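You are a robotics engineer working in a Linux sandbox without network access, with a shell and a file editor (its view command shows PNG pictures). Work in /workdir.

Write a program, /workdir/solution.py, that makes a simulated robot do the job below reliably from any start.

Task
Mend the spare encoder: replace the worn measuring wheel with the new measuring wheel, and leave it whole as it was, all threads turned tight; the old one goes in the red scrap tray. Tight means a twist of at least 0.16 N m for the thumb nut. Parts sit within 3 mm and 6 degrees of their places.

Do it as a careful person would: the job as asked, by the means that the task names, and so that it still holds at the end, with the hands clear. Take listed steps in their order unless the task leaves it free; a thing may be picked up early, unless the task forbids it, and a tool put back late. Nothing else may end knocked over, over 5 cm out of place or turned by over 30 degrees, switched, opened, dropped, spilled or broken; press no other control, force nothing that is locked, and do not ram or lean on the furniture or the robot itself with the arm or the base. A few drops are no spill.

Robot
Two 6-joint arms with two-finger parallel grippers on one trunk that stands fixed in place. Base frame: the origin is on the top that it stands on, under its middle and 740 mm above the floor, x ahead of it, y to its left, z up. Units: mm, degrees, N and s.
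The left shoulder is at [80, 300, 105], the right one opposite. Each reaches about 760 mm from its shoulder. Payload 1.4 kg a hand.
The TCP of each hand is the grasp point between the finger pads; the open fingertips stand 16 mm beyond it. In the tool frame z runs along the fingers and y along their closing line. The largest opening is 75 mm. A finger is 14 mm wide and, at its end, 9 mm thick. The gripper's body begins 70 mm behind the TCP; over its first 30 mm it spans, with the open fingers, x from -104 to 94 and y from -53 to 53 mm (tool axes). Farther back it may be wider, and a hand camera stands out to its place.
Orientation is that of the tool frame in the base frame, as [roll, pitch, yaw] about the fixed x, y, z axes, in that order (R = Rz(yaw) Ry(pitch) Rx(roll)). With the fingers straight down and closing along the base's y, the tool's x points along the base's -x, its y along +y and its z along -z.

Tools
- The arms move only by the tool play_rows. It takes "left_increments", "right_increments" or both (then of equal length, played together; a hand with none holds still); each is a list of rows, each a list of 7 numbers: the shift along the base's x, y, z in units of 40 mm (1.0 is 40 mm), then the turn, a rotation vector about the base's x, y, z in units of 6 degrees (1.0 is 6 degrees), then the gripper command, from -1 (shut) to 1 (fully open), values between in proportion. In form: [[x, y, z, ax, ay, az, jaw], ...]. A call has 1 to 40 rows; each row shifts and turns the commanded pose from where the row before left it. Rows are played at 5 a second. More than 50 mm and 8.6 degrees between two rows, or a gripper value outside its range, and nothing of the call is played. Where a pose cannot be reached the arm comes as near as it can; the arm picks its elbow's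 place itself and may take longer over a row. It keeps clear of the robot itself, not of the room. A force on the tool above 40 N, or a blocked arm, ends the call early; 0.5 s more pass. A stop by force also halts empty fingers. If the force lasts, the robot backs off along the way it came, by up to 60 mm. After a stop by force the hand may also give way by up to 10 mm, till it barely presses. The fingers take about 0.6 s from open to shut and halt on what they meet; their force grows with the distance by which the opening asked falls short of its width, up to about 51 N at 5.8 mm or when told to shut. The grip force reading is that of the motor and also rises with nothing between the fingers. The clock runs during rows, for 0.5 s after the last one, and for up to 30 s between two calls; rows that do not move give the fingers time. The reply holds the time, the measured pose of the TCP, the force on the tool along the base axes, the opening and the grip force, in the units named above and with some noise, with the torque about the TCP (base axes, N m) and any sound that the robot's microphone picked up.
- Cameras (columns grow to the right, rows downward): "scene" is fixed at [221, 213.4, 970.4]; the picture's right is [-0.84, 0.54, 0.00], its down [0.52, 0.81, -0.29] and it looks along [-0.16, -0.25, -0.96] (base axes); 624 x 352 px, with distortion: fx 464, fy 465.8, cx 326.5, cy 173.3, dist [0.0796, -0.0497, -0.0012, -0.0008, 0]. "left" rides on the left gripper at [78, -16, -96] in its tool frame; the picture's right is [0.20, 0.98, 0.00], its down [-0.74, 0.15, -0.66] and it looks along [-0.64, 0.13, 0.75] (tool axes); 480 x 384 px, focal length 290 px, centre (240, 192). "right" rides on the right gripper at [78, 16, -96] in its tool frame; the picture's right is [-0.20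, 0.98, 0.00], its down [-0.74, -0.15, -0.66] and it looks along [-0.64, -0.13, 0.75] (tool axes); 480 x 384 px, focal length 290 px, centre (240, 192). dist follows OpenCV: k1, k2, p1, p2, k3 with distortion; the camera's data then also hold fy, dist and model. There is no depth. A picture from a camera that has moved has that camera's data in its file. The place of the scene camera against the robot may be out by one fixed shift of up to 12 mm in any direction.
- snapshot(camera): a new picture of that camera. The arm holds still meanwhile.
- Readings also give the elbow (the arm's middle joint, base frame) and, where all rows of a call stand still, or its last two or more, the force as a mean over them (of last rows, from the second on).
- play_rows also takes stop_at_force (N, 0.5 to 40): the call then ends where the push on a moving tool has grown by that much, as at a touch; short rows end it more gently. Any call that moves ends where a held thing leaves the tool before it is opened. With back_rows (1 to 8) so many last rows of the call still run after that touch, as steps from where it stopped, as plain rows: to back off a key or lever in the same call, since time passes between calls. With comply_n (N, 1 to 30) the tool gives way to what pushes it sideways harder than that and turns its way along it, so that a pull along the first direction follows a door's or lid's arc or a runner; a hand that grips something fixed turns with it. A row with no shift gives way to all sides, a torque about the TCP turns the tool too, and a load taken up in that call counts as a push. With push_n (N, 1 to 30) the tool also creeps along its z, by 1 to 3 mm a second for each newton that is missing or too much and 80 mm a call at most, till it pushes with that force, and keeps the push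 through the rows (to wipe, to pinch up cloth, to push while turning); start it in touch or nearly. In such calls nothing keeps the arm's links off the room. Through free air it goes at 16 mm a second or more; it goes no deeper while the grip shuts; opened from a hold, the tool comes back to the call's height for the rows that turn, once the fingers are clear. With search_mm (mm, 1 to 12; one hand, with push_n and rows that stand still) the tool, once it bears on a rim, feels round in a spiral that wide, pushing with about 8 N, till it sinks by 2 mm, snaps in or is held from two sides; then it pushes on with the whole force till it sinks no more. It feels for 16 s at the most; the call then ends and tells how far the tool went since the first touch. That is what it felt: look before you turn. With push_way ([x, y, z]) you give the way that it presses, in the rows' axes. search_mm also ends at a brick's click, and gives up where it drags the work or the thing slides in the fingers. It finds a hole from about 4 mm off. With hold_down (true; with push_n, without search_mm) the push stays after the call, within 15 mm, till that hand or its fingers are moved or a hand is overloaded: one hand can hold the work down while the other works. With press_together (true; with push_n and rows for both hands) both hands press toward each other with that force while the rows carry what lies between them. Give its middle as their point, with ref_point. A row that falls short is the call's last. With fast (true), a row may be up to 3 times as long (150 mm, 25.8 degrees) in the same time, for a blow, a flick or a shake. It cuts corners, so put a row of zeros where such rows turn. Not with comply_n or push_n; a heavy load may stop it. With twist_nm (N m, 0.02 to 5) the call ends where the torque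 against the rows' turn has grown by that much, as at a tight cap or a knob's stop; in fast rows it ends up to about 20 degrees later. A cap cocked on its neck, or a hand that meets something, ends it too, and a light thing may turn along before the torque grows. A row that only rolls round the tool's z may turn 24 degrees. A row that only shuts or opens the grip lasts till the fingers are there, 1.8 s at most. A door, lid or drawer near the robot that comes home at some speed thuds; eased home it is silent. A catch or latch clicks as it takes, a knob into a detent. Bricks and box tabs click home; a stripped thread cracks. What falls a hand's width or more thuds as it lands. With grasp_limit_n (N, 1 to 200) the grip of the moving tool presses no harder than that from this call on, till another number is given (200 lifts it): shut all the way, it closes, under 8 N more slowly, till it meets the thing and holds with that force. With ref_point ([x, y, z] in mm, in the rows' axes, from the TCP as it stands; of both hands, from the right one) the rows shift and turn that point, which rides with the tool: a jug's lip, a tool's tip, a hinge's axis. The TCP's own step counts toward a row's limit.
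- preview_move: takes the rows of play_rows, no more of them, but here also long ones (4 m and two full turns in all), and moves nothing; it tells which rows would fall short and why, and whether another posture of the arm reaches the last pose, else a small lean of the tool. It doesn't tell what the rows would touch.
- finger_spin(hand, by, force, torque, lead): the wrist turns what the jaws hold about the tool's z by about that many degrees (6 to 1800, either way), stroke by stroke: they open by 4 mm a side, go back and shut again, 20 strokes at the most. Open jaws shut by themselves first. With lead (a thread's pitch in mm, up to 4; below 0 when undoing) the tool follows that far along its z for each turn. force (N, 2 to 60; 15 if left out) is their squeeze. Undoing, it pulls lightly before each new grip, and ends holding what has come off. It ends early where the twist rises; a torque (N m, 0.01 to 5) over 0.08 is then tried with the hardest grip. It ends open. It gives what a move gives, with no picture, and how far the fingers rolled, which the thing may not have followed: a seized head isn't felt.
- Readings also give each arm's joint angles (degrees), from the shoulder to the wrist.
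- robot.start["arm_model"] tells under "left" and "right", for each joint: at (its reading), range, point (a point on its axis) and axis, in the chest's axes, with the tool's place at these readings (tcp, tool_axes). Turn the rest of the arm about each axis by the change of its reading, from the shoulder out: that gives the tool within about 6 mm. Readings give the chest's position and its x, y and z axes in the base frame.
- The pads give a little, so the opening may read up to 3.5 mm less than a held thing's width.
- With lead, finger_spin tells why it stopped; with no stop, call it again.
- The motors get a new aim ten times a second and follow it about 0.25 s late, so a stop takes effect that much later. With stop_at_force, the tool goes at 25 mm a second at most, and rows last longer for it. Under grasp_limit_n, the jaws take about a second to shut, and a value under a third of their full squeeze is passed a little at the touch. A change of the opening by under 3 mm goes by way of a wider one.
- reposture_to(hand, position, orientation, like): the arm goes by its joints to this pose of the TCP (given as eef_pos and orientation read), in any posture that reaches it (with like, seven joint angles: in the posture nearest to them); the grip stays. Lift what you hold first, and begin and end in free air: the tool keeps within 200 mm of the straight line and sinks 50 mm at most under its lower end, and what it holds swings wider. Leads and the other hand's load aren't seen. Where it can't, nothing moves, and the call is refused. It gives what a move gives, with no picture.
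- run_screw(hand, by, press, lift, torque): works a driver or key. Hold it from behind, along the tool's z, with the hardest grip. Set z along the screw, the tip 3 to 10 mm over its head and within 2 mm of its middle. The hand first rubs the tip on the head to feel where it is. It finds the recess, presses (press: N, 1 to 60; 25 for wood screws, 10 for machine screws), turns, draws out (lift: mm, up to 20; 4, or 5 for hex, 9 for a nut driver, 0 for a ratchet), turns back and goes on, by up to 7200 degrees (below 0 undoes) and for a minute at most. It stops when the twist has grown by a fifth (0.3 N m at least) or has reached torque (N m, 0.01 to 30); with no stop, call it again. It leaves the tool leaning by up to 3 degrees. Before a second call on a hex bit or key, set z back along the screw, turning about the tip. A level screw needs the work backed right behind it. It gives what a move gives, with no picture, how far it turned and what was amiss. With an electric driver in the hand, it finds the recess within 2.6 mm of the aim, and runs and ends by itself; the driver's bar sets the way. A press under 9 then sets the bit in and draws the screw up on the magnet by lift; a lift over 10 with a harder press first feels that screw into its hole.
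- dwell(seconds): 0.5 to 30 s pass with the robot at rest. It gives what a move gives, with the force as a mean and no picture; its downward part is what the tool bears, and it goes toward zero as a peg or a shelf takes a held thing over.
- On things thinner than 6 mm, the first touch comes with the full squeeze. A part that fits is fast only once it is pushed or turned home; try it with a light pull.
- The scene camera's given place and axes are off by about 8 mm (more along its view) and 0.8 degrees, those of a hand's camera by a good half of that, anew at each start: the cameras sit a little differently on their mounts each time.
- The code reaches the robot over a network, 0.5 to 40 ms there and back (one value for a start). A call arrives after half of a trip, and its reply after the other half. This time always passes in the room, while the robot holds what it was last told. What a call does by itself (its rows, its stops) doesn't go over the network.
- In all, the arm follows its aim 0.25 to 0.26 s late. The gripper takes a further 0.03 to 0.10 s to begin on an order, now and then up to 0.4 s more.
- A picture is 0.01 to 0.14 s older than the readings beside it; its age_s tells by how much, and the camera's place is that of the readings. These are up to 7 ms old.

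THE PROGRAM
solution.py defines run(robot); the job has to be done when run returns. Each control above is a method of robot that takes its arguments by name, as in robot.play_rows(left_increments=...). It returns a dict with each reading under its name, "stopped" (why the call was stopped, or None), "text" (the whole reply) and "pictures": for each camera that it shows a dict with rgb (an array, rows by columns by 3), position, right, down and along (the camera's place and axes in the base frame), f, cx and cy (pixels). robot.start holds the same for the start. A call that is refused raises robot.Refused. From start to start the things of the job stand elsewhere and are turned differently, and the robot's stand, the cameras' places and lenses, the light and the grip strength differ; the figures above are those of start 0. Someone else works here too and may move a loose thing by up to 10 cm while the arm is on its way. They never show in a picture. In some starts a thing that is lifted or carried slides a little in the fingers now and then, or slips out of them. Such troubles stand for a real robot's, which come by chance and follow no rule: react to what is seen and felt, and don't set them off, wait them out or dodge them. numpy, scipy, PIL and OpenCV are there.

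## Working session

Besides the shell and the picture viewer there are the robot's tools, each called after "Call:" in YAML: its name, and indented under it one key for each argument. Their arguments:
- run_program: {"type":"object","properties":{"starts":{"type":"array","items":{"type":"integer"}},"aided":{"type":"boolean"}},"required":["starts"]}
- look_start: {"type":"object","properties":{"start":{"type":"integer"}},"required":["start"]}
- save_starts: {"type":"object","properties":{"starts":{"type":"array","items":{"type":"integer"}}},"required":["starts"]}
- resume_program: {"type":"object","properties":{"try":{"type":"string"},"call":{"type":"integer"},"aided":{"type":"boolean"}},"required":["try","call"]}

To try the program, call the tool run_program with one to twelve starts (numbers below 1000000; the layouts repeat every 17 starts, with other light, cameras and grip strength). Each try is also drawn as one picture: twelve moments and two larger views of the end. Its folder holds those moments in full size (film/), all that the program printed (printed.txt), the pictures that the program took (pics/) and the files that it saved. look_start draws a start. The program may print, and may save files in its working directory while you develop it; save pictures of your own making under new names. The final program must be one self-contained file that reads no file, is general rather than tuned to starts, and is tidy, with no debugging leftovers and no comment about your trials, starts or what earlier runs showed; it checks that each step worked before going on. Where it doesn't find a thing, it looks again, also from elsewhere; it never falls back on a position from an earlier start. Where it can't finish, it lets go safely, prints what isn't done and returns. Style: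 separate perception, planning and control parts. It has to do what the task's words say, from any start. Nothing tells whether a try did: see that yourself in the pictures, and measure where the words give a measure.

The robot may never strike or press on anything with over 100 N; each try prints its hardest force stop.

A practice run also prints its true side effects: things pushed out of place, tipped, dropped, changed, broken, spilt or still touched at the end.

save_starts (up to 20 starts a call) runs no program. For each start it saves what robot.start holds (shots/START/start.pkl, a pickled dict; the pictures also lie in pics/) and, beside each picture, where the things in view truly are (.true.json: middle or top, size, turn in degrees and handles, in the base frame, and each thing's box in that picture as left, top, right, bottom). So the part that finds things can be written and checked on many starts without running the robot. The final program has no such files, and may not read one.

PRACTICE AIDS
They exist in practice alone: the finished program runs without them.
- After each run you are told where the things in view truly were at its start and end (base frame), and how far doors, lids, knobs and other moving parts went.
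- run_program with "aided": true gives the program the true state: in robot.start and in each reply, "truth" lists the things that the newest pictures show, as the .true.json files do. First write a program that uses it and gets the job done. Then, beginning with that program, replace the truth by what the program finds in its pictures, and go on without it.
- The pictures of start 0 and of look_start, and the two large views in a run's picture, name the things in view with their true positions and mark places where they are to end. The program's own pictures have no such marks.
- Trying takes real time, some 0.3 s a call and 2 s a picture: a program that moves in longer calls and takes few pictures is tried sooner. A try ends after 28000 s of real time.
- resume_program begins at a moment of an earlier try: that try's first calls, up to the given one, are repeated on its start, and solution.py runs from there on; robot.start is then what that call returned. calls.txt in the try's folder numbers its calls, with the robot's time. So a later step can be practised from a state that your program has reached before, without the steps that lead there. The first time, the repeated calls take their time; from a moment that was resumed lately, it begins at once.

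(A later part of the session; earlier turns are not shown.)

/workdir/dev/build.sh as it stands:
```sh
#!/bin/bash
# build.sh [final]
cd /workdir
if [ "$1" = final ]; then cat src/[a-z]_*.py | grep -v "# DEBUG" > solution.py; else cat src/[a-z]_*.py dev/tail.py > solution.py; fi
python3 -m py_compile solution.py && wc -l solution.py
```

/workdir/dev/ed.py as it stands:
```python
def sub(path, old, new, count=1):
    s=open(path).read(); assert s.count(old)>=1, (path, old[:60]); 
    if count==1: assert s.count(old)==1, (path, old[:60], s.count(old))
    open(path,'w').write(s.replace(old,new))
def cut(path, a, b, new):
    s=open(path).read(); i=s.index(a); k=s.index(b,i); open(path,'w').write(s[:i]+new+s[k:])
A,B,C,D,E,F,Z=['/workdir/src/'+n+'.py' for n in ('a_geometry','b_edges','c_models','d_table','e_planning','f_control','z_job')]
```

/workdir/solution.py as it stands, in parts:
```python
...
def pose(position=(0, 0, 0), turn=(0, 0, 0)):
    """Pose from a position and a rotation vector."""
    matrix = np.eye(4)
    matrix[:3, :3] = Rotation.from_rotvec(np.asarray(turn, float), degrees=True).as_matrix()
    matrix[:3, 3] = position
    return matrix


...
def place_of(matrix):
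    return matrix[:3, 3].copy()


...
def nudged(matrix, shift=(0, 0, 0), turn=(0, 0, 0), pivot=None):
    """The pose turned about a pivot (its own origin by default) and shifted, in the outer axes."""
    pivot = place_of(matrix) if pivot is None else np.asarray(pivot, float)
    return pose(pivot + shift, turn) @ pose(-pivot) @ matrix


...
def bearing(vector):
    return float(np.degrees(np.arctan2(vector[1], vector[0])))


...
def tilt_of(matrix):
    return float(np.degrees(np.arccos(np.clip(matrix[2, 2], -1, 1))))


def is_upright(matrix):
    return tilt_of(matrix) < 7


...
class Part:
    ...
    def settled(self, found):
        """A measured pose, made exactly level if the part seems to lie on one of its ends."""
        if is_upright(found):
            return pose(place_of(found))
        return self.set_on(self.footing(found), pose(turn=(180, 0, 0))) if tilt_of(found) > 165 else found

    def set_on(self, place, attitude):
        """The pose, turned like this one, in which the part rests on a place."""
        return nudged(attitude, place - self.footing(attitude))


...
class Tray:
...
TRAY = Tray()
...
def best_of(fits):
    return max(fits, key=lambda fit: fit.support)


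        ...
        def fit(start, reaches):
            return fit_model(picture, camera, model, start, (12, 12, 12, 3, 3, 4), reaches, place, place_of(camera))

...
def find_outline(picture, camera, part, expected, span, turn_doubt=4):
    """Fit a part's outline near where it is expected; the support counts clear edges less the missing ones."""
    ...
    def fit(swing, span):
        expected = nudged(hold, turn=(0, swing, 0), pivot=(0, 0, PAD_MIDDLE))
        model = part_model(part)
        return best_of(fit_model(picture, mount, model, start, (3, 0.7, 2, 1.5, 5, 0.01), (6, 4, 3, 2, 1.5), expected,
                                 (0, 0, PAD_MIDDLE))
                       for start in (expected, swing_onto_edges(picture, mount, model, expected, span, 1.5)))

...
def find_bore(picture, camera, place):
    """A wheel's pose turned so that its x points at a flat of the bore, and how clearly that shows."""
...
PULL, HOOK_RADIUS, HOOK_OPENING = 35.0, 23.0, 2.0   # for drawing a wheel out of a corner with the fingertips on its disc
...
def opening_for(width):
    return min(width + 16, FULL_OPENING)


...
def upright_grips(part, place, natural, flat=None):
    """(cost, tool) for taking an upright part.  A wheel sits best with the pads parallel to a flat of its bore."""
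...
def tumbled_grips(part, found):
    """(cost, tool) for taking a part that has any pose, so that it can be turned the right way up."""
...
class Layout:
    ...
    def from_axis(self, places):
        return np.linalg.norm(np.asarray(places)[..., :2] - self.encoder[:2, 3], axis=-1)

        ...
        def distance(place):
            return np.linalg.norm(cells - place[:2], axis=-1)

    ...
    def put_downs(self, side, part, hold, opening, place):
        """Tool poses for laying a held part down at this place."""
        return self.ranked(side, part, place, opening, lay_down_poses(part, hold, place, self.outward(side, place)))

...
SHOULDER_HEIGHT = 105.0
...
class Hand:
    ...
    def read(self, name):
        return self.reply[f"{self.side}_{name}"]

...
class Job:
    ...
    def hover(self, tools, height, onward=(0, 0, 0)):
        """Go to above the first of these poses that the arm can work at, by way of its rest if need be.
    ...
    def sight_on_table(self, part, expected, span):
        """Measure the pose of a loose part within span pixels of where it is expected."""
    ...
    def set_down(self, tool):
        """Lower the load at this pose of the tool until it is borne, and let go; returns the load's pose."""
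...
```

```bash
cd /workdir; cat src/b_edges.py; sed -n 138,300p src/c_models.py
```

```text
# =====================================================================================
# Perception: pictures, and fitting a model's edges to them
# =====================================================================================

class Picture:
    """An undistorted picture with the channels in which edges are sought."""

    def __init__(self, data):
        self.focal = np.array([data["f"], data.get("fy", data["f"])], float)
        self.centre = np.array([data["cx"], data["cy"]], float) - 0.5
        self.stated_pose = pose_from_axes(data["position"], data["right"], data["down"], data["along"])
        rgb = np.ascontiguousarray(data["rgb"], np.uint8)
        if data.get("dist") is not None:
            lens = np.diag([*self.focal, 1.0])
            lens[:2, 2] = self.centre
            rgb = cv2.undistort(rgb, lens, np.asarray(data["dist"], float))
        self.rgb = rgb.astype(np.float32)
        self.size = np.array(rgb.shape[1::-1])
        grey = self.rgb.mean(2)
        red, green, blue = self.rgb.transpose(2, 0, 1)
        self.channels = {"light": 2.5 * grey / np.percentile(grey, 75), "shade": np.log(grey + 10),
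                         "blue": 2 * np.log((blue + 8) / (red + 8)), "gold": 2 * (green - blue) / (grey + 10)}
        self.covered = np.zeros(grey.shape, bool)
        self.backdrop = None        # an earlier picture from the same place
        self._slopes = {}

    def project(self, points):
        """Pixels of points given in the camera's frame."""
        return points[..., :2] / np.maximum(points[..., 2:], 1.0) * self.focal + self.centre

    def shows(self, pixels):
        inside = ((pixels > 3) & (pixels < self.size - 4)).all(-1)
        column, row = np.moveaxis(np.clip(pixels, 0, self.size - 1).astype(int), -1, 0)
        return inside & ~self.covered[row, column]

    def cover(self, points, margin=4):
        """Mark as hidden the convex outline of points given in the camera's frame."""
        if points[:, 2].max() < 30:
            return
        mask = np.zeros(self.covered.shape, np.uint8)
        hull = cv2.convexHull(np.clip(self.project(points), -2000, 2000).round().astype(np.int32))
        cv2.fillConvexPoly(mask, hull, 1)
        cv2.polylines(mask, [hull], True, 1, 2 * margin)
        self.covered |= mask > 0

    def sample(self, channel, pixels):
        return map_coordinates(self.channels[channel], [pixels[..., 1], pixels[..., 0]], order=1, mode="nearest")

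    def slopes(self, channel, blur):
        """How a blurred channel rises to the right and downwards."""
        if (channel, blur) not in self._slopes:
            smooth = cv2.GaussianBlur(self.channels[channel], (0, 0), blur)
            self._slopes[channel, blur] = np.gradient(smooth)[::-1]
        return self._slopes[channel, blur]


@dataclass
class Edge:
    """Points on a model's edge.  The channel rises (sign 1), falls (-1) or just changes (0) outwards."""
    points: np.ndarray
    along: np.ndarray
    outward: np.ndarray
    channel: str
    sign: int

    def only(self, keep):
        return Edge(self.points[keep], self.along[keep], self.outward[keep], self.channel, self.sign)

    def in_picture(self, picture, in_camera):
        """The points' pixels and the edge's outward normals there."""
        pixels, ahead, outside = (picture.project(carry(in_camera, self.points + 0.1 * step))
                                  for step in (0, self.along, self.outward))
        normals = (ahead - pixels)[:, ::-1] * [1, -1]
        normals /= np.linalg.norm(normals, axis=1, keepdims=True) + 1e-12
        return pixels, normals * np.sign(((outside - pixels) * normals).sum(1, keepdims=True))


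def line_edge(start, end, outward, count, channel, sign, trim=0.1):
    start, end = np.asarray(start, float), np.asarray(end, float)
    points = start + np.linspace(trim, 1 - trim, count)[:, None] * (end - start)
    along = np.tile((end - start) / length(end - start), (count, 1))
    return Edge(points, along, np.tile(np.asarray(outward, float), (count, 1)), channel, sign)


def ring_edge(eye, radius, height, side, channel, sign, count=48, middle=(0, 0)):
    """A level circle: its "near" or "far" half as seen from the eye, or "all" of it."""
    angles = np.arange(count) * 360 / count
    outward = direction(angles)
    edge = Edge(outward * radius + [*middle, height], direction(angles + 90), outward, channel, sign)
    facing = outward[:, :2] @ (eye[:2] - middle) - radius
    return edge.only({"near": facing > 0, "far": facing <= 0, "all": np.ones(count, bool)}[side])


def outline_edges(eye, radius, foot, top, channel, sign):
    """The outline of an upright cylinder, wherever the eye is."""
    edges = []
    for height, facing in ((top, 1), (foot, -1)):
        side = "far" if (eye[2] - height) * facing > 0 else "near"
        edges.append(ring_edge(eye, radius, height, side, channel, sign, int(1.5 * radius) + 16))
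        edges[-1].outward[:, 2] = facing
    if length(eye[:2]) > radius:
        grazing = np.degrees(np.arccos(radius / length(eye[:2])))
        for outward in direction(bearing(eye) + np.array([-grazing, grazing])):
            ends = [radius * outward + [0, 0, height] for height in (foot, top)]
            edges.append(line_edge(*ends, outward, 3, channel, sign, 0.2))
    return edges


def behind_cylinders(points, eye, cylinders, margin=1.5):
    """Which points are hidden by upright cylinders (radius, foot, top) on the z axis, their own apart."""
    sight = eye - points
    closest = -(points[:, :2] * sight[:, :2]).sum(1) / (sight[:, :2] ** 2).sum(1)
    spread = np.linalg.norm(points[:, :2], axis=1)
    hidden = np.zeros(len(points), bool)
    for radius, foot, top in cylinders:
        enter, leave = np.sort([(level - points[:, 2]) / (sight[:, 2] + 1e-9) for level in (foot, top)], axis=0).clip(0)
        nearest = points[:, :2] + np.clip(closest, enter, leave)[:, None] * sight[:, :2]
        own = (spread < radius + margin) & (points[:, 2] > foot - 1) & (points[:, 2] < top + 1)
        hidden |= ~own & (leave * np.abs(sight[:, 2]) > 1) & (np.linalg.norm(nearest, axis=1) < radius + margin)
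    return hidden


def cylinder_points(radius, foot, top):
    ring = direction(np.arange(0, 360, 15.0)) * radius
    return np.vstack([ring + [0, 0, foot], ring + [0, 0, top]])


def strongest_steps(picture, edge, pixels, normals, reach):
    """Along each normal: the offset and the strength of the best step of the edge's kind."""
    offsets = np.arange(-reach - 1.5, reach + 1.51, 0.5)
    line = pixels[:, None] + offsets[:, None] * normals[:, None]
    sideways = (normals[:, ::-1] * [1, -1])[:, None]
    profile = np.mean([picture.sample(edge.channel, line + k * sideways) for k in (-1, 0, 1)], 0)
    slope = (profile[:, 4:] + profile[:, 3:-1] - profile[:, 1:-3] - profile[:, :-4]) / 2
    slope = slope * edge.sign if edge.sign else np.abs(slope)
    before, here, after, offsets = slope[:, :-2], slope[:, 1:-1], slope[:, 2:], offsets[3:-3]
    merit = here * (here >= before) * (here >= after) * np.exp(-0.5 * (offsets / reach) ** 2)
    best = np.arange(len(pixels)), merit.argmax(1)
    bend = np.minimum(before[best] - 2 * here[best] + after[best], -1e-6)
    return offsets[best[1]] + 0.25 * (before[best] - after[best]) / bend, np.where(merit[best] > 0, here[best], 0)


@dataclass
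class Fit:
    """A fitted pose, the share of the visible model points that lie on an edge, and their number."""
    pose: np.ndarray
    share: float
    support: float


def visible_edges(picture, model, in_camera):
    """(edge, pixels, normals) for what the picture can show of a model."""
    found = []
    for edge in model(place_of(inverse(in_camera))):
        pixels, normals = edge.in_picture(picture, in_camera)
        keep = picture.shows(pixels)
        if keep.any():
            found.append((edge.only(keep), pixels[keep], normals[keep]))
    return found


def fit_model(picture, camera, model, start, doubt, reaches=(8, 5, 3, 2, 1.5), expected=None, pivot=None):
    """Pose of a model (a function from the eye's place to edges) that lays it on the picture's edges.

    All poses share one frame.  The doubt says, for each shift and each turn about the pivot,
    how far the model may be from where it is expected.
    """
    expected = start if expected is None else expected
    pivot = place_of(expected) if pivot is None else pivot
    to_camera, stiffness = inverse(camera), 1 / np.asarray(doubt, float) ** 2
    state = difference(pose(pivot), start @ inverse(expected) @ pose(pivot))

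    def placed(change):
        return nudged(expected, change[:3], change[3:], pivot)

    misses, shown = np.zeros(0), 0
    for reach in reaches:
        matches, shown = [np.zeros((0, 7))], 0
        for edge, pixels, normals in visible_edges(picture, model, to_camera @ placed(state)):
            offsets, strengths = strongest_steps(picture, edge, pixels, normals, reach)
            matches.append(np.c_[edge.points, pixels + normals * offsets[:, None], normals][strengths > 0.08])
            shown += len(pixels)
        points, targets, normals = np.split(np.vstack(matches), [3, 5], axis=1)

        def gaps(change):
            return ((picture.project(carry(to_camera @ placed(change), points)) - targets) * normals).sum(1)

        misses = gaps(state)
        slopes = np.stack([(gaps(state + 0.01 * step) - misses) / 0.01 for step in np.eye(6)], 1)
        scale, step = reach / 4, np.zeros(6)
        for _ in range(6):
            weights = 1 / (scale ** 2 + (misses + slopes @ step) ** 2) / 2
            normal_matrix = slopes.T @ (slopes * weights[:, None]) + np.diag(stiffness)
            step = -np.linalg.solve(normal_matrix, slopes.T @ (weights * misses) + stiffness * state)
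        state = state + step
        misses = gaps(state)
    support = int((np.abs(misses) < 0.7).sum())
    return Fit(placed(state), support / max(shown, 1), support)


def agreement(picture, camera, model, place, tolerance, full_step):
    """For each visible point of a model, from 0 to 1, how clearly an edge runs there."""
    steps = [strongest_steps(picture, *seen, 2.5 * tolerance)
             for seen in visible_edges(picture, model, inverse(camera) @ place)]
    return np.concatenate([np.zeros(0)] + [np.minimum(strength / full_step, 1) * np.exp(-(offset / tolerance) ** 2)
                                           for offset, strength in steps])


def swing_onto_edges(picture, camera, model, start, span, blur=2.5):
    """The model swung about the camera, by up to span pixels, to where its edges answer best."""
    shifts = np.stack(np.meshgrid(*[np.arange(-span, span + 1, 2)] * 2), -1).reshape(-1, 1, 2)
    score = -2e-4 * (shifts[:, 0] ** 2).sum(1) / span
    seen = visible_edges(picture, model, inverse(camera) @ start)
    if not seen:
        return start
    for edge, pixels, normals in seen:
        column, row = np.moveaxis(np.clip(pixels + shifts, 0, picture.size - 1).round().astype(int), -1, 0)
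        right, down = picture.slopes(edge.channel, blur)
        slope = right[row, column] * normals[:, 0] + down[row, column] * normals[:, 1]
        slope = slope * edge.sign if edge.sign else np.abs(slope) / 2
        score = score + (np.tanh(slope / 0.08) * picture.shows(pixels + shifts)).sum(1)
    middle = np.vstack([pixels for _, pixels, _ in seen]).mean(0)
    old, new = (camera[:3, :3] @ np.r_[(pixel - picture.centre) / picture.focal, 1]
                for pixel in (middle, middle + shifts[score.argmax(), 0]))
    turn = np.degrees(np.cross(old, new) / length(old) / length(new))
    return nudged(start, turn=turn, pivot=place_of(camera))




def outline_model(part):
    """A part as it shows from any side."""
    def model(eye):
        edges = [edge for cylinder in part.outline for edge in outline_edges(eye, *cylinder)]
        edges += [ring_edge(eye, radius, height, "all", channel, 1, int(1.5 * radius) + 10)
                  for radius, height, channel in part.hollows
                  if (eye[2] - height) * (1 if height else -1) > 0.25 * length(eye)]
        return unhidden(edges, eye, part.solids)
    return model


def encoder_model(stack):
    """The encoder with these (part, height) pairs on its spindle."""
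    def model(eye):
        edges = [ring_edge(eye, 36.8, 21.9, "far", "blue", 1), ring_edge(eye, 36.5, 10.5, "near", "blue", 1)]
        for axis, sign in ((0, 1), (0, -1), (1, 1), (1, -1)):
            outward, along = np.eye(3)[axis] * sign, np.eye(3)[1 - axis] * PLATE_HALF[1 - axis]
            middle = outward * PLATE_HALF[axis] + [0, 0, 2.9 if eye[axis] * sign > PLATE_HALF[axis] else 8.4]
            edges.append(line_edge(middle - along, middle + along, outward, 24, "blue", -1, 0.05))
        edges += [ring_edge(eye, 4.75, 12.6, "all", "blue", 1, 8, screw) for screw in PLATE_SCREWS]
        if stack:
            wheel, height = stack[0]
            edges += [ring_edge(eye, radius, level + height, *kind) for radius, level, *kind in wheel.rings[:2]]
        else:
            edges.append(ring_edge(eye, 10.2, 65.5, "near", "light", -1, 32))
        return unhidden(edges, eye, encoder_solids(stack))
    return model


def cover_fingers(picture, mount, opening):
    for corners in finger_outlines(opening):
        root = corners[[0, 5]] + [0, 0, -25]
        picture.cover(carry(inverse(mount), corners[:5]))
        picture.cover(carry(inverse(mount), np.vstack([corners[[0, 4, 5]], root])))
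    picture.covered[int(0.83 * picture.size[1]):] = True


def cover_solids(picture, camera, place, solids):
    for solid in solids:
        picture.cover(carry(inverse(camera) @ place, cylinder_points(*solid)))


def find_mount(picture, side, opening):
    """The hand camera's true pose in the tool frame, from where it sees the open fingers."""
    camera, model = designed_mount(side), finger_model(opening)
    picture.covered[int(0.83 * picture.size[1]):] = True
    fits = []
    for depth in (-10, 0, 10):
        start = swing_onto_edges(picture, camera, model, pose(camera[:3, 2] * depth), 24)
        fits.append(fit_model(picture, camera, model, start, (5, 3, 5, 0.35, 0.35, 0.35), (12, 8, 5, 3, 2, 1.5),
                              np.eye(4), place_of(camera)))
    best = best_of(fits)
    return Fit(inverse(best.pose) @ camera, best.share, best.support)


def best_of(fits):
    return max(fits, key=lambda fit: fit.support)


def find_encoder(picture, camera, expected, stack):
    """Fit the encoder near where it is expected or, failing that, in a ring of places round there."""
    model = encoder_model(stack)

    def near(place, span):
        def fit(start, reaches):
            return fit_model(picture, camera, model, start, (12, 12, 12, 3, 3, 4), reaches, place, place_of(camera))

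        coarse = best_of(fit(start, (14, 10, 6, 4, 2.5, 1.5, 1.5))
                         for start in (place, swing_onto_edges(picture, camera, model, place, span)))
        # The wheel's rings are easily taken for one another, which tilts the fit.
        starts = [place] + [nudged(coarse.pose, turn=tilt * camera[:3, 0]) for tilt in (-2, 2)]
        return best_of([coarse] + [fit(start, (3, 2, 1.5, 1.5)) for start in starts])

    fit = near(expected, 60)
    if fit.share > 0.8:
        return fit
    return best_of([fit] + [near(nudged(expected, 27 * direction(angle)), 30) for angle in np.arange(0.0, 360, 45)])


def find_part(picture, camera, part, expected, doubt, span):
    """Fit a part's rings, starting within span pixels of where it is expected."""
    model = part_model(part)
    starts = [expected, swing_onto_edges(picture, camera, model, expected, span, 1.5)]
    return best_of(fit_model(picture, camera, model, start, (*doubt, 0.01), (6, 4, 3, 2, 1.5), expected)
                   for start in starts)


def find_outline(picture, camera, part, expected, span, turn_doubt=4):
    """Fit a part's outline near where it is expected; the support counts clear edges less the missing ones."""
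    model, eye, middle = outline_model(part), place_of(camera), part.middle(expected)
    sight = part.middle(swing_onto_edges(picture, camera, model, expected, span, 2.0)) - eye
    seen_at = eye + sight * (middle[2] - eye[2]) / sight[2]
    start = nudged(expected, seen_at - middle)
    found = fit_model(picture, camera, model, start, (12, 12, 9, *[turn_doubt] * 3), (8, 5, 3, 2), start, seen_at).pose
    clearness = agreement(picture, camera, model, found, 1.2, 0.3)
    return Fit(found, clearness.sum() / max(len(clearness), 1), (clearness - 0.3).sum())


def find_lying(views, part, place):
    """Pose of a part that lies any way up near a place, or None; the (picture, camera) views are taken in turn."""
    def oddness(found):
        """Parts mostly lie on the flat, in one of their resting attitudes."""
        unsteady = min(abs(tilt_of(found) - tilt) for tilt in part.tilts)
        above = part.lowest(found) - place[2]
        return np.interp(unsteady, (6, 14), (0, 4)) + np.interp(above, (-30, -20, -8, 6, 30), (40, 8, 0, 0, 4))

    turns = [(0, 0, 0), (0, 180, 0)] + [tilt * direction(angle) for tilt in (35, 65, 90, 120, 150)
                                        for angle in np.arange(0.0, 360, 30 if tilt == 90 else 45)]
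    guesses = [(0.0, part.set_on(place, pose(turn=turn))) for turn in turns]
    for count, view in enumerate(views):
        fits = [(score, find_outline(*view, part, found, *((24, 4) if count else (44, 15)))) for score, found in guesses]
        guesses = sorted(((score + fit.support - oddness(fit.pose), fit.pose) for score, fit in fits),
                         key=lambda guess: -guess[0])[:12]
        print("lying", part.name, [(round(s), round(tilt_of(f)), round(bearing(f[:3, 2]))) for s, f in guesses[:7]], part.footing(guesses[0][1]), [round(f.share, 2) for _, f in fits if f.pose is guesses[0][1]])  # DEBUG
        if guesses[0][0] < 7 * (count + 1):
            return None
    found = guesses[0][1]
    same_both_ways = len(part.solids) == 1
    return found @ pose((0, 0, part.height), (180, 0, 0)) if same_both_ways and tilt_of(found) > 90 else found


def find_held(picture, mount, part, hold):
    """A part's pose in the tool frame; it may have slid or swung between the pads."""
    def fit(swing, span):
        expected = nudged(hold, turn=(0, swing, 0), pivot=(0, 0, PAD_MIDDLE))
        model = part_model(part)
        return best_of(fit_model(picture, mount, model, start, (3, 0.7, 2, 1.5, 5, 0.01), (6, 4, 3, 2, 1.5), expected,
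                                 (0, 0, PAD_MIDDLE))
                       for start in (expected, swing_onto_edges(picture, mount, model, expected, span, 1.5)))

    steady = fit(0, 16)
    return steady if steady.share > 0.8 else best_of([steady] + [fit(swing, 24) for swing in (-40, -26, -13, 13, 26, 40)])


def find_on_spindle(picture, camera, encoder, part):
    """The height at which a part sits on the encoder's spindle, or None."""
    heights = np.arange(part.seat, STUD_TOP + 1, 3.0)
    fit = best_of(fit_model(picture, camera, part_model(part, [(4.0, 0.0, STUD_TOP - height)]), raised(encoder, height),
                            (0.5, 0.5, 3, 0.5, 0.5, 0.01), (4, 2.5, 1.5)) for height in heights)
    print("spindle", part.name, difference(raised(encoder, part.seat), fit.pose), round(fit.share, 2), fit.support)  # DEBUG
    return max(fit.pose[2, 3], part.seat) if fit.share > 0.55 else None


def find_bore(picture, camera, place):
    """A wheel's pose turned so that its x points at a flat of the bore, and how clearly that shows."""
    def model(eye):
        return bore_edges()

    def contrast(fit):
        return agreement(picture, camera, model, fit.pose, 0.4, 0.5).sum()

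    fits = [fit_model(picture, camera, model, place @ pose(turn=(0, 0, angle)), (0.7, 0.7, 0.7, 0.01, 0.01, 15),
                      (3, 2, 1.5, 1.2)) for angle in (-20, 0, 20)]
    best = max(fits, key=contrast)
    return nudged(place, turn=(0, 0, difference(place, best.pose)[5])), contrast(best)
```

```bash
cd /workdir; cat src/d_table.py; cat src/[a-z]_*.py | grep -v "# DEBUG" | awk 'length>120{print length": "$0}'; python3 -m pyflakes --version; python3 -m pycodestyle --version
```

```text
# =====================================================================================
# Perception: searching the table top by colour, with any camera
# =====================================================================================

class TopView:
    """A picture redrawn as a map of a level plane, its colours taken relative to the table's."""
    CELL = 2.0
    GRID = np.stack(np.meshgrid(np.arange(-90, 500, CELL), np.arange(-420, 420, CELL), indexing="ij"), -1)

    def __init__(self, picture, camera, height):
        points = carry(inverse(camera), np.dstack([self.GRID, np.full(self.GRID.shape[:2], height)]))
        pixels = picture.project(points).astype(np.float32)
        steep = np.linalg.norm(self.GRID - camera[:2, 3], axis=-1) < 1.7 * (camera[2, 3] - height)
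        self.known = picture.shows(pixels) & (points[..., 2] > 0) & steep
        rgb = cv2.remap(picture.rgb, pixels[..., 0], pixels[..., 1], cv2.INTER_LINEAR) + 8
        middle = self.known & (np.abs(self.GRID - (170, 0)) < (200, 330)).all(-1)
        samples = rgb[middle] if middle.any() else rgb.reshape(-1, 3)
        table = np.median(samples[samples.sum(1) >= np.median(samples.sum(1))], 0)
        self.tints, self.fixtures_show = np.log(rgb / table), picture.backdrop is None
        if not self.fixtures_show:
            self._wipe_fixtures(TopView(picture.backdrop, camera, height))
        red, green, blue = self.tints.transpose(2, 0, 1)
        self.light, self.redness, self.blueness, self.goldness = np.exp(green), red - green, blue - red, green - blue

    def _wipe_fixtures(self, earlier):
        """Give the table's colour to all that an earlier view shows alike."""
        alike = np.abs(cv2.blur(self.tints - earlier.tints, (3, 3))).max(-1) < 0.15
        self.tints[alike & earlier.known & ~earlier.table_coloured(0.8, 0.03)] = 0

    def likeness(self, colour):
        """For each cell, from 0 to 1, how well it has this colour."""
        def between(values, low, high):
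            return np.clip((values - low) / (high - low), 0, 1)

        plain = between(self.redness, 0.4, 0.2) * between(self.blueness, 0.45, 0.3) * between(self.goldness, 0.6, 0.3)
        lit = between(self.light, 0.3, 0.45)
        return {"red": between(self.redness, 0.4, 0.7),
                "blue": between(self.blueness, 0.25, 0.45) * between(self.redness, -0.08, -0.2),
                "brass": between(self.goldness, 0.25, 0.55) * between(self.redness, 0.7, 0.45),
                "black": between(self.light, 0.6, 0.4) * plain,
                "steel": between(self.blueness, 0.03, 0.11) * plain * lit,
                "dull": between(self.light, 0.9, 0.7) * plain * between(self.light, 0.15, 0.3)}[colour]

    def table_coloured(self, least_light, tint):
        return self.known & (self.light > least_light) & (np.abs(self.blueness) < tint) & (np.abs(self.redness) < tint + 0.02)

    def room(self):
        """For each cell, how far the table round it is seen to be bare."""
        bare = cv2.medianBlur(np.pad(self.table_coloured(0.6, 0.08).astype(np.uint8), 3), 5)
        return cv2.distanceTransform(bare, cv2.DIST_L2, 5)[3:-3, 3:-3] * self.CELL

    def _mean(self, values, window):
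        """Mean over the known cells of a window round each cell, and the share of it that is known."""
        window = window.astype(np.float32) / window.sum()
        total, known = (cv2.filter2D((layer * self.known).astype(np.float32), -1, window,
                                     borderType=cv2.BORDER_CONSTANT) for layer in (values, 1.0))
        return total / np.maximum(known, 0.05), known

    def _offsets(self, reach):
        cells = np.arange(-int(reach / self.CELL), int(reach / self.CELL) + 1) * self.CELL
        return np.stack(np.meshgrid(cells, cells, indexing="ij"), -1)

    def _patch_score(self, likeness, patch, border):
        inside, seen = self._mean(likeness, patch)
        return (inside - 1.5 * self._mean(likeness, border)[0]) * np.clip(seen / 0.6, 0, 1)

    def _peak(self, score, radius):
        peak = self.GRID[np.unravel_index(score.argmax(), score.shape)]
        top = (score > 0.95 * score.max()) & (np.linalg.norm(self.GRID - peak, axis=-1) < radius)
        return np.r_[self.GRID[top].mean(0), 0.0]

    def spot(self, thing, weight):
        """The place that looks most like this thing lying on the table, or None."""
        spread = np.linalg.norm(self._offsets(1.5 * thing.radius + 8), axis=-1)
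        border = (spread > 1.25 * thing.radius + 2) & (spread < 1.5 * thing.radius + 8)
        score = self._patch_score(self.likeness(thing.colour), spread < 0.9 * thing.radius, border) * weight
        if thing is not TRAY:
            ground = self.table_coloured(0.35, 0.08) | (self.likeness("red") + self.likeness("blue") > 0.5)
            score *= np.clip((np.prod(self._mean(ground, border), axis=0) - 0.15) / 0.2, 0, 1)
        self.best = float(score.max())  # DEBUG
        return self._peak(score, thing.radius) if score.max() > (0.35 if self.fixtures_show else 0.2) else None

    def robot_place(self, feet):
        """Where the base frame lies on this map, judged by the grey inner ends of the arms' foot plates."""
        offsets, total = self._offsets(50), 0.0
        for foot in feet:
            inward = -np.sign(foot[1])
            beyond = np.maximum(np.abs(offsets[..., 0]) - FOOT_PLATE_HALF[0], inward * offsets[..., 1])
            near_end = inward * offsets[..., 1] > -24
            score = self._patch_score(self.likeness("dull"), near_end & (beyond < 0) & (beyond > -10),
                                      near_end & (beyond > 0) & (beyond < 10))
            end = (foot[:2] + (0, inward * FOOT_PLATE_HALF[1]) + self._offsets(40) - self.GRID[0, 0]) / self.CELL
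            total = total + map_coordinates(score.clip(0), np.moveaxis(end, -1, 0), order=1)
        print("robot", round(total.max(), 2))  # DEBUG
        return np.r_[self._offsets(40)[total > 0.95 * total.max()].mean(0), 0.0] if total.max() > 0.5 else np.zeros(3)

    def plate(self):
        """Pose of the encoder's blue plate, or None."""
        offsets, blue, scores = self._offsets(100), self.likeness("blue"), {}
        for angle in range(-90, 90, 2):
            beyond = (np.abs(offsets @ pose(turn=(0, 0, angle))[:2, :2]) - PLATE_HALF).max(-1)
            patch = (beyond < 0) & (np.linalg.norm(offsets, axis=-1) > 45)
            scores[angle] = self._patch_score(blue, patch, (beyond > 0) & (beyond < 12))
        angle = max(scores, key=lambda angle: scores[angle].max())
        return pose(self._peak(scores[angle], 10), (0, 0, angle)) if scores[angle].max() > 0.35 else None
124:                  rings=((26.4, 11.9, "all", "light", 1), (30.4, 9.6, "near", "light", -1), (31.4, 4.8, "near", "light", 1)),
121:         fits = [(score, find_outline(*view, part, found, *((24, 4) if count else (44, 15)))) for score, found in guesses]
122:     return steady if steady.share > 0.8 else best_of([steady] + [fit(swing, 24) for swing in (-40, -26, -13, 13, 26, 40)])
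126:         return self.known & (self.light > least_light) & (np.abs(self.blueness) < tint) & (np.abs(self.redness) < tint + 0.02)
121: PULL, HOOK_RADIUS, HOOK_OPENING = 35.0, 23.0, 2.0   # for drawing a wheel out of a corner with the fingertips on its disc
135:         weight = 1.0 * (np.abs(offsets) < self.bounds - 45).all(-1) * (offsets[..., 0] > TABLE_BACK + 5) * (self.from_axis(cells) > 40)
123:             weight *= np.interp(distance(self.origin), (45, 70), (0, 1)) * np.interp(offsets[..., 0], (-45, -20), (0.5, 1))
122:         options = upright_grips(part, place_of(found), natural, flat) if is_upright(found) else tumbled_grips(part, found)
128:         shoulder, elbow = (np.add(joint, self.error[:3]) for joint in (self.foot + [0, 0, SHOULDER_HEIGHT], self.read("elbow")))
123:         tool = self.hover(self.layout.put_downs(hand.side, hand.load, hand.hold, opening_for(hand.opening), place), height)
124:         stacks = [layout.stack] + ([[(missing, missing.seat)]] if missing and missing.hex_bore and not layout.stack else [])
121:         flat = bearing(find_bore(picture, hand.camera, found)[0][:3, 0]) if part.hex_bore and is_upright(found) else None
125:                 way_up = pose(turn=(180 * (tilt_of(self.set_down(nudged(tool, layout.places[TRAY] - expected))) > 90), 0, 0))
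121:                 picture, _ = self.sight_on_table(part, part.set_on(layout.places[part] + [0, 0, TRAY.floor], way_up), 30)
python3.13: No module named pyflakes
python3.13: No module named pycodestyle
```

```bash
cd /workdir; cat > /tmp/e.py <<'EOF'
exec(open('/workdir/dev/ed.py').read())
sub(C,'''                 rings=((26.4, 11.9, "all", "light", 1), (30.4, 9.6, "near", "light", -1), (31.4, 4.8, "near", "light", 1)),
''','''                 rings=((26.4, 11.9, "all", "light", 1), (30.4, 9.6, "near", "light", -1),
                        (31.4, 4.8, "near", "light", 1)),
''')
sub(C,'''        fits = [(score, find_outline(*view, part, found, *((24, 4) if count else (44, 15)))) for score, found in guesses]
''','''        span, turn_doubt = (24, 4) if count else (44, 15)
        fits = [(score, find_outline(*view, part, found, span, turn_doubt)) for score, found in guesses]
''')
sub(C,'''    return steady if steady.share > 0.8 else best_of([steady] + [fit(swing, 24) for swing in (-40, -26, -13, 13, 26, 40)])
''','''    if steady.share > 0.8:
        return steady
    return best_of([steady] + [fit(swing, 24) for swing in (-40, -26, -13, 13, 26, 40)])
''')
sub(D,'''        return self.known & (self.light > least_light) & (np.abs(self.blueness) < tint) & (np.abs(self.redness) < tint + 0.02)
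''','''        untinted = (np.abs(self.blueness) < tint) & (np.abs(self.redness) < tint + 0.02)
        return self.known & (self.light > least_light) & untinted
''')
sub(E,'''PULL, HOOK_RADIUS, HOOK_OPENING = 35.0, 23.0, 2.0   # for drawing a wheel out of a corner with the fingertips on its disc
TABLE_BACK = -55.0
''','''PULL, HOOK_RADIUS, HOOK_OPENING = 35.0, 23.0, 2.0   # for drawing a wheel out of a corner by its disc
TABLE_BACK = -55.0                      # the edge of the top that the robot stands on
''')
sub(E,'''        weight = 1.0 * (np.abs(offsets) < self.bounds - 45).all(-1) * (offsets[..., 0] > TABLE_BACK + 5) * (self.from_axis(cells) > 40)
        if fixtures_show:
            weight *= np.interp(distance(self.origin), (45, 70), (0, 1)) * np.interp(offsets[..., 0], (-45, -20), (0.5, 1))
''','''        on_table = (np.abs(offsets) < self.bounds - 45).all(-1) & (offsets[..., 0] > TABLE_BACK + 5)
        weight = 1.0 * on_table * (self.from_axis(cells) > 40)
        if fixtures_show:
            weight *= np.interp(distance(self.origin), (45, 70), (0, 1))
            weight *= np.interp(offsets[..., 0], (-45, -20), (0.5, 1))
''')
sub(E,'''        options = upright_grips(part, place_of(found), natural, flat) if is_upright(found) else tumbled_grips(part, found)
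''','''        if is_upright(found):
            options = upright_grips(part, place_of(found), natural, flat)
        else:
            options = tumbled_grips(part, found)
''')
sub(F,'''        shoulder, elbow = (np.add(joint, self.error[:3]) for joint in (self.foot + [0, 0, SHOULDER_HEIGHT], self.read("elbow")))
''','''        shoulder, elbow = np.array([self.foot + [0, 0, SHOULDER_HEIGHT], self.read("elbow")]) + self.error[:3]
''')
sub(Z,'''        tool = self.hover(self.layout.put_downs(hand.side, hand.load, hand.hold, opening_for(hand.opening), place), height)
''','''        tools = self.layout.put_downs(hand.side, hand.load, hand.hold, opening_for(hand.opening), place)
        tool = self.hover(tools, height)
''')
sub(Z,'''        stacks = [layout.stack] + ([[(missing, missing.seat)]] if missing and missing.hex_bore and not layout.stack else [])
''','''        stacks = [layout.stack]
        if missing and missing.hex_bore and not layout.stack:
            stacks.append([(missing, missing.seat)])
''')
sub(Z,'''        flat = bearing(find_bore(picture, hand.camera, found)[0][:3, 0]) if part.hex_bore and is_upright(found) else None
''','''        flat = None
        if part.hex_bore and is_upright(found):
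            flat = bearing(find_bore(picture, hand.camera, found)[0][:3, 0])
''')
sub(Z,'''                way_up = pose(turn=(180 * (tilt_of(self.set_down(nudged(tool, layout.places[TRAY] - expected))) > 90), 0, 0))
                picture, _ = self.sight_on_table(part, part.set_on(layout.places[part] + [0, 0, TRAY.floor], way_up), 30)
''','''                laid = self.set_down(nudged(tool, layout.places[TRAY] - expected))
                way_up = pose(turn=(180 * (tilt_of(laid) > 90), 0, 0))
                at_rest = part.set_on(layout.places[part] + [0, 0, TRAY.floor], way_up)
                picture, _ = self.sight_on_table(part, at_rest, 30)
''')
# exactly two blank lines between the parts
import glob
for p in sorted(glob.glob('/workdir/src/[a-z]_*.py')):
    s=open(p).read().strip('\n')+'\n'
    open(p,'w').write(s if 'a_geo' in p else '\n\n'+s)
EOF
python3 /tmp/e.py; dev/build.sh final; awk 'length>120' solution.py
cat > dev/unused.py <<'EOF'
import ast,re,collections
s=open('/workdir/solution.py').read(); t=ast.parse(s)
names=set()
for n in ast.walk(t):
    if isinstance(n,(ast.FunctionDef,ast.ClassDef)): names.add(n.name)
    if isinstance(n,ast.Name) and isinstance(n.ctx,ast.Store): names.add(n.id)
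    if isinstance(n,ast.Attribute) and isinstance(n.ctx,ast.Store): names.add(n.attr)
    if isinstance(n,ast.alias): names.add(n.asname or n.name)
    if isinstance(n,ast.arg): names.add(n.arg)
print([n for n in sorted(names) if len(re.findall(r'\b'+re.escape(n)+r'\b',s))<2])
for f in ast.walk(t):
    if isinstance(f,ast.FunctionDef):
        st={n.id for n in ast.walk(f) if isinstance(n,ast.Name) and isinstance(n.ctx,ast.Store)}|{a.arg for a in f.args.args}
        ld={n.id for n in ast.walk(f) if isinstance(n,ast.Name) and isinstance(n.ctx,ast.Load)}
        u=st-ld-{'_','self'}
        if u: print(f.name,u)
EOF
python3 dev/unused.py; grep -n "print(" solution.py; grep -n -i "truth\|debug\|open(\|start [0-9]\|trial" solution.py; cat -s solution.py | wc -l; python3 - <<'EOF'
import re
s=open('/workdir/solution.py').read()
print([s[:m.start()].count('\n')+1 for m in re.finditer(r'\n\n\n\n',s)])
EOF
```

```text
1920 solution.py
['run']
model {'eye'}
1889:                print(f"Setback: {reason}.")
1904:                print(f"The {self.hand.side} hand could not be cleared: {reason}.")
1917:        print(f"Stopped: {reason}.  Not done:", "; ".join(f"{verb} the {part.name}" for verb, _, part in steps))
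1920:        print("Done: the new wheel is on, the thumb nut is tight and the worn wheel is in the tray.")
1844
[]
```

```bash
cd /workdir; cp solution.py final_v2.py; rm -rf src_v7; cp -r src src_v7
```

```text
(no output)
```

Call:
run_program:
  starts: [400,401,402,403,404,405,406,407,408,409,410,411]

```text
start 400: the program ran to its end; ended at 728 s after 449 calls; force stops 0; side effects: none; picture: runs/037_start400/film.png
truly, at the start (base frame, mm): new measuring wheel middle [191.0, 211.0, 12.0], turned -37.0 degrees; thumb nut middle [130.0, 30.0, 111.0], turned -90.0 degrees; worn measuring wheel middle [130.0, 30.0, 78.0], turned -90.0 degrees; red scrap tray top [222.0, -174.0, 4.0], turned -104.0 degrees; scrap tray middle [222.0, -174.0, 14.0], turned -104.0 degrees
truly, at the end (base frame, mm): new measuring wheel middle [130.0, 30.0, 78.0], turned 31.0 degrees; clamp washer middle [131.0, 30.0, 95.0], turned -83.0 degrees; thumb nut middle [130.0, 30.0, 111.0], turned 14.0 degrees; worn measuring wheel middle [224.0, -178.0, 16.0], turned -114.0 degrees; red scrap tray top [222.0, -174.0, 4.0], turned -104.0 degrees; scrap tray middle [222.0, -174.0, 14.0], turned -104.0 degrees
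Setback: the washer does not go down the spindle.
Done: the new wheel is on, the thumb nut is tight and the worn wheel is in the tray.

start 401: the program ran to its end; ended at 752 s after 430 calls; force stops 0; side effects: none; picture: runs/037_start401/film.png
truly, at the start (base frame, mm): new measuring wheel middle [165.0, 234.0, 12.0], turned -79.0 degrees; thumb nut middle [130.0, 30.0, 111.0], turned -90.0 degrees; worn measuring wheel middle [130.0, 30.0, 78.0], turned -90.0 degrees; red scrap tray top [239.0, -118.0, 4.0], turned -91.0 degrees; scrap tray middle [239.0, -118.0, 14.0], turned -91.0 degrees
truly, at the end (base frame, mm): new measuring wheel middle [130.0, 30.0, 78.0], turned -149.0 degrees; clamp washer middle [129.0, 30.0, 95.0], turned 31.0 degrees; thumb nut middle [130.0, 30.0, 111.0], turned 26.0 degrees; worn measuring wheel middle [239.0, -118.0, 16.0], turned -105.0 degrees; red scrap tray top [239.0, -118.0, 4.0], turned -91.0 degrees; scrap tray middle [239.0, -118.0, 14.0], turned -91.0 degrees
Setback: the washer is not where it was.
Done: the new wheel is on, the thumb nut is tight and the worn wheel is in the tray.

start 402: the program ran to its end; ended at 798 s after 458 calls; force stops 0; side effects: none; picture: runs/037_start402/film.png
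truly, at the start (base frame, mm): new measuring wheel middle [217.0, 192.0, 12.0], turned -105.0 degrees; thumb nut middle [130.0, 30.0, 111.0], turned -90.0 degrees; worn measuring wheel middle [130.0, 30.0, 78.0], turned -90.0 degrees; red scrap tray top [222.0, -135.0, 4.0], turned -84.0 degrees; scrap tray middle [222.0, -135.0, 14.0], turned -84.0 degrees
truly, at the end (base frame, mm): new measuring wheel middle [130.0, 30.0, 78.0], turned -90.0 degrees; clamp washer middle [130.0, 30.0, 95.0], turned -114.0 degrees; thumb nut middle [130.0, 30.0, 111.0], turned 26.0 degrees; worn measuring wheel middle [225.0, -136.0, 16.0], turned -104.0 degrees; red scrap tray top [222.0, -135.0, 4.0], turned -84.0 degrees; scrap tray middle [222.0, -135.0, 14.0], turned -84.0 degrees
Setback: the washer slipped out of the fingers.
Setback: the washer slipped out of the fingers.
Done: the new wheel is on, the thumb nut is tight and the worn wheel is in the tray.

start 403: the program ran to its end; ended at 657 s after 415 calls; force stops 0; side effects: none; picture: runs/037_start403/film.png
truly, at the start (base frame, mm): new measuring wheel middle [38.0, 120.0, 12.0], turned -104.0 degrees; thumb nut middle [130.0, 30.0, 111.0], turned -90.0 degrees; worn measuring wheel middle [130.0, 30.0, 78.0], turned -90.0 degrees; red scrap tray top [198.0, -120.0, 4.0], turned -71.0 degrees; scrap tray middle [198.0, -120.0, 14.0], turned -71.0 degrees
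truly, at the end (base frame, mm): new measuring wheel middle [130.0, 30.0, 78.0], turned 31.0 degrees; clamp washer middle [129.0, 30.0, 95.0], turned -98.0 degrees; thumb nut middle [130.0, 30.0, 111.0], turned 27.0 degrees; worn measuring wheel middle [200.0, -121.0, 16.0], turned -98.0 degrees; red scrap tray top [198.0, -120.0, 4.0], turned -71.0 degrees; scrap tray middle [198.0, -120.0, 14.0], turned -71.0 degrees
Done: the new wheel is on, the thumb nut is tight and the worn wheel is in the tray.

start 404: the program ran to its end; ended at 829 s after 1319 calls; force stops 0; side effects: none; picture: runs/037_start404/film.png
truly, at the start (base frame, mm): new measuring wheel middle [14.0, 150.0, 12.0], turned -34.0 degrees; thumb nut middle [130.0, 30.0, 111.0], turned -90.0 degrees; worn measuring wheel middle [130.0, 30.0, 78.0], turned -90.0 degrees; red scrap tray top [229.0, -109.0, 4.0], turned -109.0 degrees; scrap tray middle [229.0, -109.0, 14.0], turned -109.0 degrees
truly, at the end (base frame, mm): new measuring wheel middle [130.0, 30.0, 78.0], turned 90.0 degrees; clamp washer middle [130.0, 30.0, 95.0], turned -99.0 degrees; thumb nut middle [130.0, 30.0, 111.0], turned 28.0 degrees; worn measuring wheel middle [231.0, -105.0, 16.0], turned -101.0 degrees; red scrap tray top [229.0, -109.0, 4.0], turned -109.0 degrees; scrap tray middle [229.0, -109.0, 14.0], turned -109.0 degrees
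Setback: the left arm did not get through (out of reach).
Setback: the new wheel had first to be drawn out of a corner.
Setback: the new wheel slipped out of the fingers.
Done: the new wheel is on, the thumb nut is tight and the worn wheel is in the tray.

start 405: the program ran to its end; ended at 712 s after 453 calls; force stops 0; side effects: none; picture: runs/037_start405/film.png
truly, at the start (base frame, mm): new measuring wheel middle [12.0, 148.0, 12.0], turned -97.0 degrees; thumb nut middle [130.0, 30.0, 111.0], turned -90.0 degrees; worn measuring wheel middle [130.0, 30.0, 78.0], turned -90.0 degrees; red scrap tray top [172.0, -127.0, 4.0], turned -69.0 degrees; scrap tray middle [172.0, -127.0, 14.0], turned -69.0 degrees
truly, at the end (base frame, mm): new measuring wheel middle [130.0, 30.0, 78.0], turned 31.0 degrees; clamp washer middle [130.0, 31.0, 95.0], turned -81.0 degrees; thumb nut middle [130.0, 30.0, 111.0], turned 27.0 degrees; worn measuring wheel middle [172.0, -127.0, 16.0], turned -94.0 degrees; red scrap tray top [172.0, -127.0, 4.0], turned -69.0 degrees; scrap tray middle [172.0, -127.0, 14.0], turned -69.0 degrees
Setback: the washer does not go down the spindle.
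Done: the new wheel is on, the thumb nut is tight and the worn wheel is in the tray.

start 406: the program ran to its end; ended at 684 s after 377 calls; force stops 0; side effects: none; picture: runs/037_start406/film.png
truly, at the start (base frame, mm): new measuring wheel middle [101.0, 147.0, 12.0], turned -67.0 degrees; thumb nut middle [130.0, 30.0, 111.0], turned -90.0 degrees; worn measuring wheel middle [130.0, 30.0, 78.0], turned -90.0 degrees; red scrap tray top [219.0, -177.0, 4.0], turned -58.0 degrees; scrap tray middle [219.0, -177.0, 14.0], turned -58.0 degrees
truly, at the end (base frame, mm): new measuring wheel middle [130.0, 30.0, 78.0], turned 30.0 degrees; clamp washer middle [129.0, 30.0, 95.0], turned -99.0 degrees; thumb nut middle [130.0, 30.0, 111.0], turned 6.0 degrees; worn measuring wheel middle [224.0, -179.0, 16.0], turned -111.0 degrees; red scrap tray top [219.0, -177.0, 4.0], turned -58.0 degrees; scrap tray middle [219.0, -177.0, 14.0], turned -58.0 degrees
Done: the new wheel is on, the thumb nut is tight and the worn wheel is in the tray.

start 407: the program ran to its end; ended at 701 s after 380 calls; force stops 0; side effects: none; picture: runs/037_start407/film.png
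truly, at the start (base frame, mm): new measuring wheel middle [45.0, 153.0, 12.0], turned -36.0 degrees; thumb nut middle [130.0, 30.0, 111.0], turned -90.0 degrees; worn measuring wheel middle [130.0, 30.0, 78.0], turned -90.0 degrees; red scrap tray top [167.0, -160.0, 4.0], turned -97.0 degrees; scrap tray middle [167.0, -160.0, 14.0], turned -97.0 degrees
truly, at the end (base frame, mm): new measuring wheel middle [130.0, 30.0, 78.0], turned -92.0 degrees; clamp washer middle [130.0, 29.0, 95.0], turned -95.0 degrees; thumb nut middle [130.0, 30.0, 111.0], turned 30.0 degrees; worn measuring wheel middle [179.0, -168.0, 16.0], turned -143.0 degrees; red scrap tray top [167.0, -160.0, 4.0], turned -97.0 degrees; scrap tray middle [167.0, -160.0, 14.0], turned -97.0 degrees
Done: the new wheel is on, the thumb nut is tight and the worn wheel is in the tray.

start 408: the program ran to its end; ended at 689 s after 394 calls; force stops 0; side effects: none; picture: runs/037_start408/film.png
truly, at the start (base frame, mm): new measuring wheel middle [151.0, 184.0, 12.0], turned -57.0 degrees; clamp washer middle [130.0, 30.0, 95.0], turned -90.0 degrees; thumb nut middle [130.0, 30.0, 111.0], turned -90.0 degrees; worn measuring wheel middle [130.0, 30.0, 78.0], turned -90.0 degrees; red scrap tray top [245.0, -165.0, 4.0], turned -91.0 degrees; scrap tray middle [245.0, -165.0, 14.0], turned -91.0 degrees
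truly, at the end (base frame, mm): new measuring wheel middle [130.0, 30.0, 78.0], turned -32.0 degrees; clamp washer middle [130.0, 30.0, 95.0], turned -97.0 degrees; thumb nut middle [130.0, 30.0, 111.0], turned 26.0 degrees; worn measuring wheel middle [248.0, -168.0, 16.0], turned -111.0 degrees; red scrap tray top [245.0, -165.0, 4.0], turned -91.0 degrees; scrap tray middle [245.0, -165.0, 14.0], turned -91.0 degrees
Done: the new wheel is on, the thumb nut is tight and the worn wheel is in the tray.

start 409: the program ran to its end; ended at 709 s after 387 calls; force stops 0; side effects: none; picture: runs/037_start409/film.png
truly, at the start (base frame, mm): new measuring wheel middle [198.0, 184.0, 12.0], turned -65.0 degrees; thumb nut middle [130.0, 30.0, 111.0], turned -90.0 degrees; worn measuring wheel middle [130.0, 30.0, 78.0], turned -90.0 degrees; red scrap tray top [190.0, -190.0, 4.0], turned -103.0 degrees; scrap tray middle [190.0, -190.0, 14.0], turned -103.0 degrees
truly, at the end (base frame, mm): new measuring wheel middle [130.0, 30.0, 78.0], turned -149.0 degrees; clamp washer middle [130.0, 31.0, 95.0], turned -99.0 degrees; thumb nut middle [130.0, 30.0, 111.0], turned 15.0 degrees; worn measuring wheel middle [197.0, -201.0, 16.0], turned -154.0 degrees; red scrap tray top [190.0, -190.0, 4.0], turned -103.0 degrees; scrap tray middle [190.0, -190.0, 14.0], turned -103.0 degrees
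Done: the new wheel is on, the thumb nut is tight and the worn wheel is in the tray.

start 410: the program ran to its end; ended at 665 s after 394 calls; force stops 0; side effects: none; picture: runs/037_start410/film.png
truly, at the start (base frame, mm): new measuring wheel middle [172.0, 182.0, 12.0], turned -63.0 degrees; clamp washer middle [130.0, 30.0, 95.0], turned -90.0 degrees; thumb nut middle [130.0, 30.0, 111.0], turned -90.0 degrees; worn measuring wheel middle [130.0, 30.0, 78.0], turned -90.0 degrees; red scrap tray top [228.0, -104.0, 4.0], turned -117.0 degrees; scrap tray middle [228.0, -104.0, 14.0], turned -117.0 degrees
truly, at the end (base frame, mm): new measuring wheel middle [130.0, 30.0, 78.0], turned -30.0 degrees; clamp washer middle [130.0, 30.0, 95.0], turned -98.0 degrees; thumb nut middle [130.0, 30.0, 111.0], turned 25.0 degrees; worn measuring wheel middle [230.0, -98.0, 16.0], turned -103.0 degrees; red scrap tray top [228.0, -104.0, 4.0], turned -117.0 degrees; scrap tray middle [228.0, -104.0, 14.0], turned -117.0 degrees
Done: the new wheel is on, the thumb nut is tight and the worn wheel is in the tray.

start 411: the program ran to its end; ended at 664 s after 385 calls; force stops 0; side effects: none; picture: runs/037_start411/film.png
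truly, at the start (base frame, mm): new measuring wheel middle [-1.0, 140.0, 12.0], turned -55.0 degrees; thumb nut middle [130.0, 30.0, 111.0], turned -90.0 degrees; worn measuring wheel middle [130.0, 30.0, 78.0], turned -90.0 degrees; red scrap tray top [108.0, -138.0, 4.0], turned -98.0 degrees; scrap tray middle [108.0, -138.0, 14.0], turned -98.0 degrees
truly, at the end (base frame, mm): new measuring wheel middle [130.0, 30.0, 78.0], turned 90.0 degrees; clamp washer middle [130.0, 30.0, 95.0], turned 125.0 degrees; thumb nut middle [130.0, 30.0, 111.0], turned 27.0 degrees; worn measuring wheel middle [111.0, -141.0, 16.0], turned -122.0 degrees; red scrap tray top [108.0, -138.0, 4.0], turned -98.0 degrees; scrap tray middle [108.0, -138.0, 14.0], turned -98.0 degrees
Setback: the washer slipped out of the fingers.
Done: the new wheel is on, the thumb nut is tight and the worn wheel is in the tray.
```

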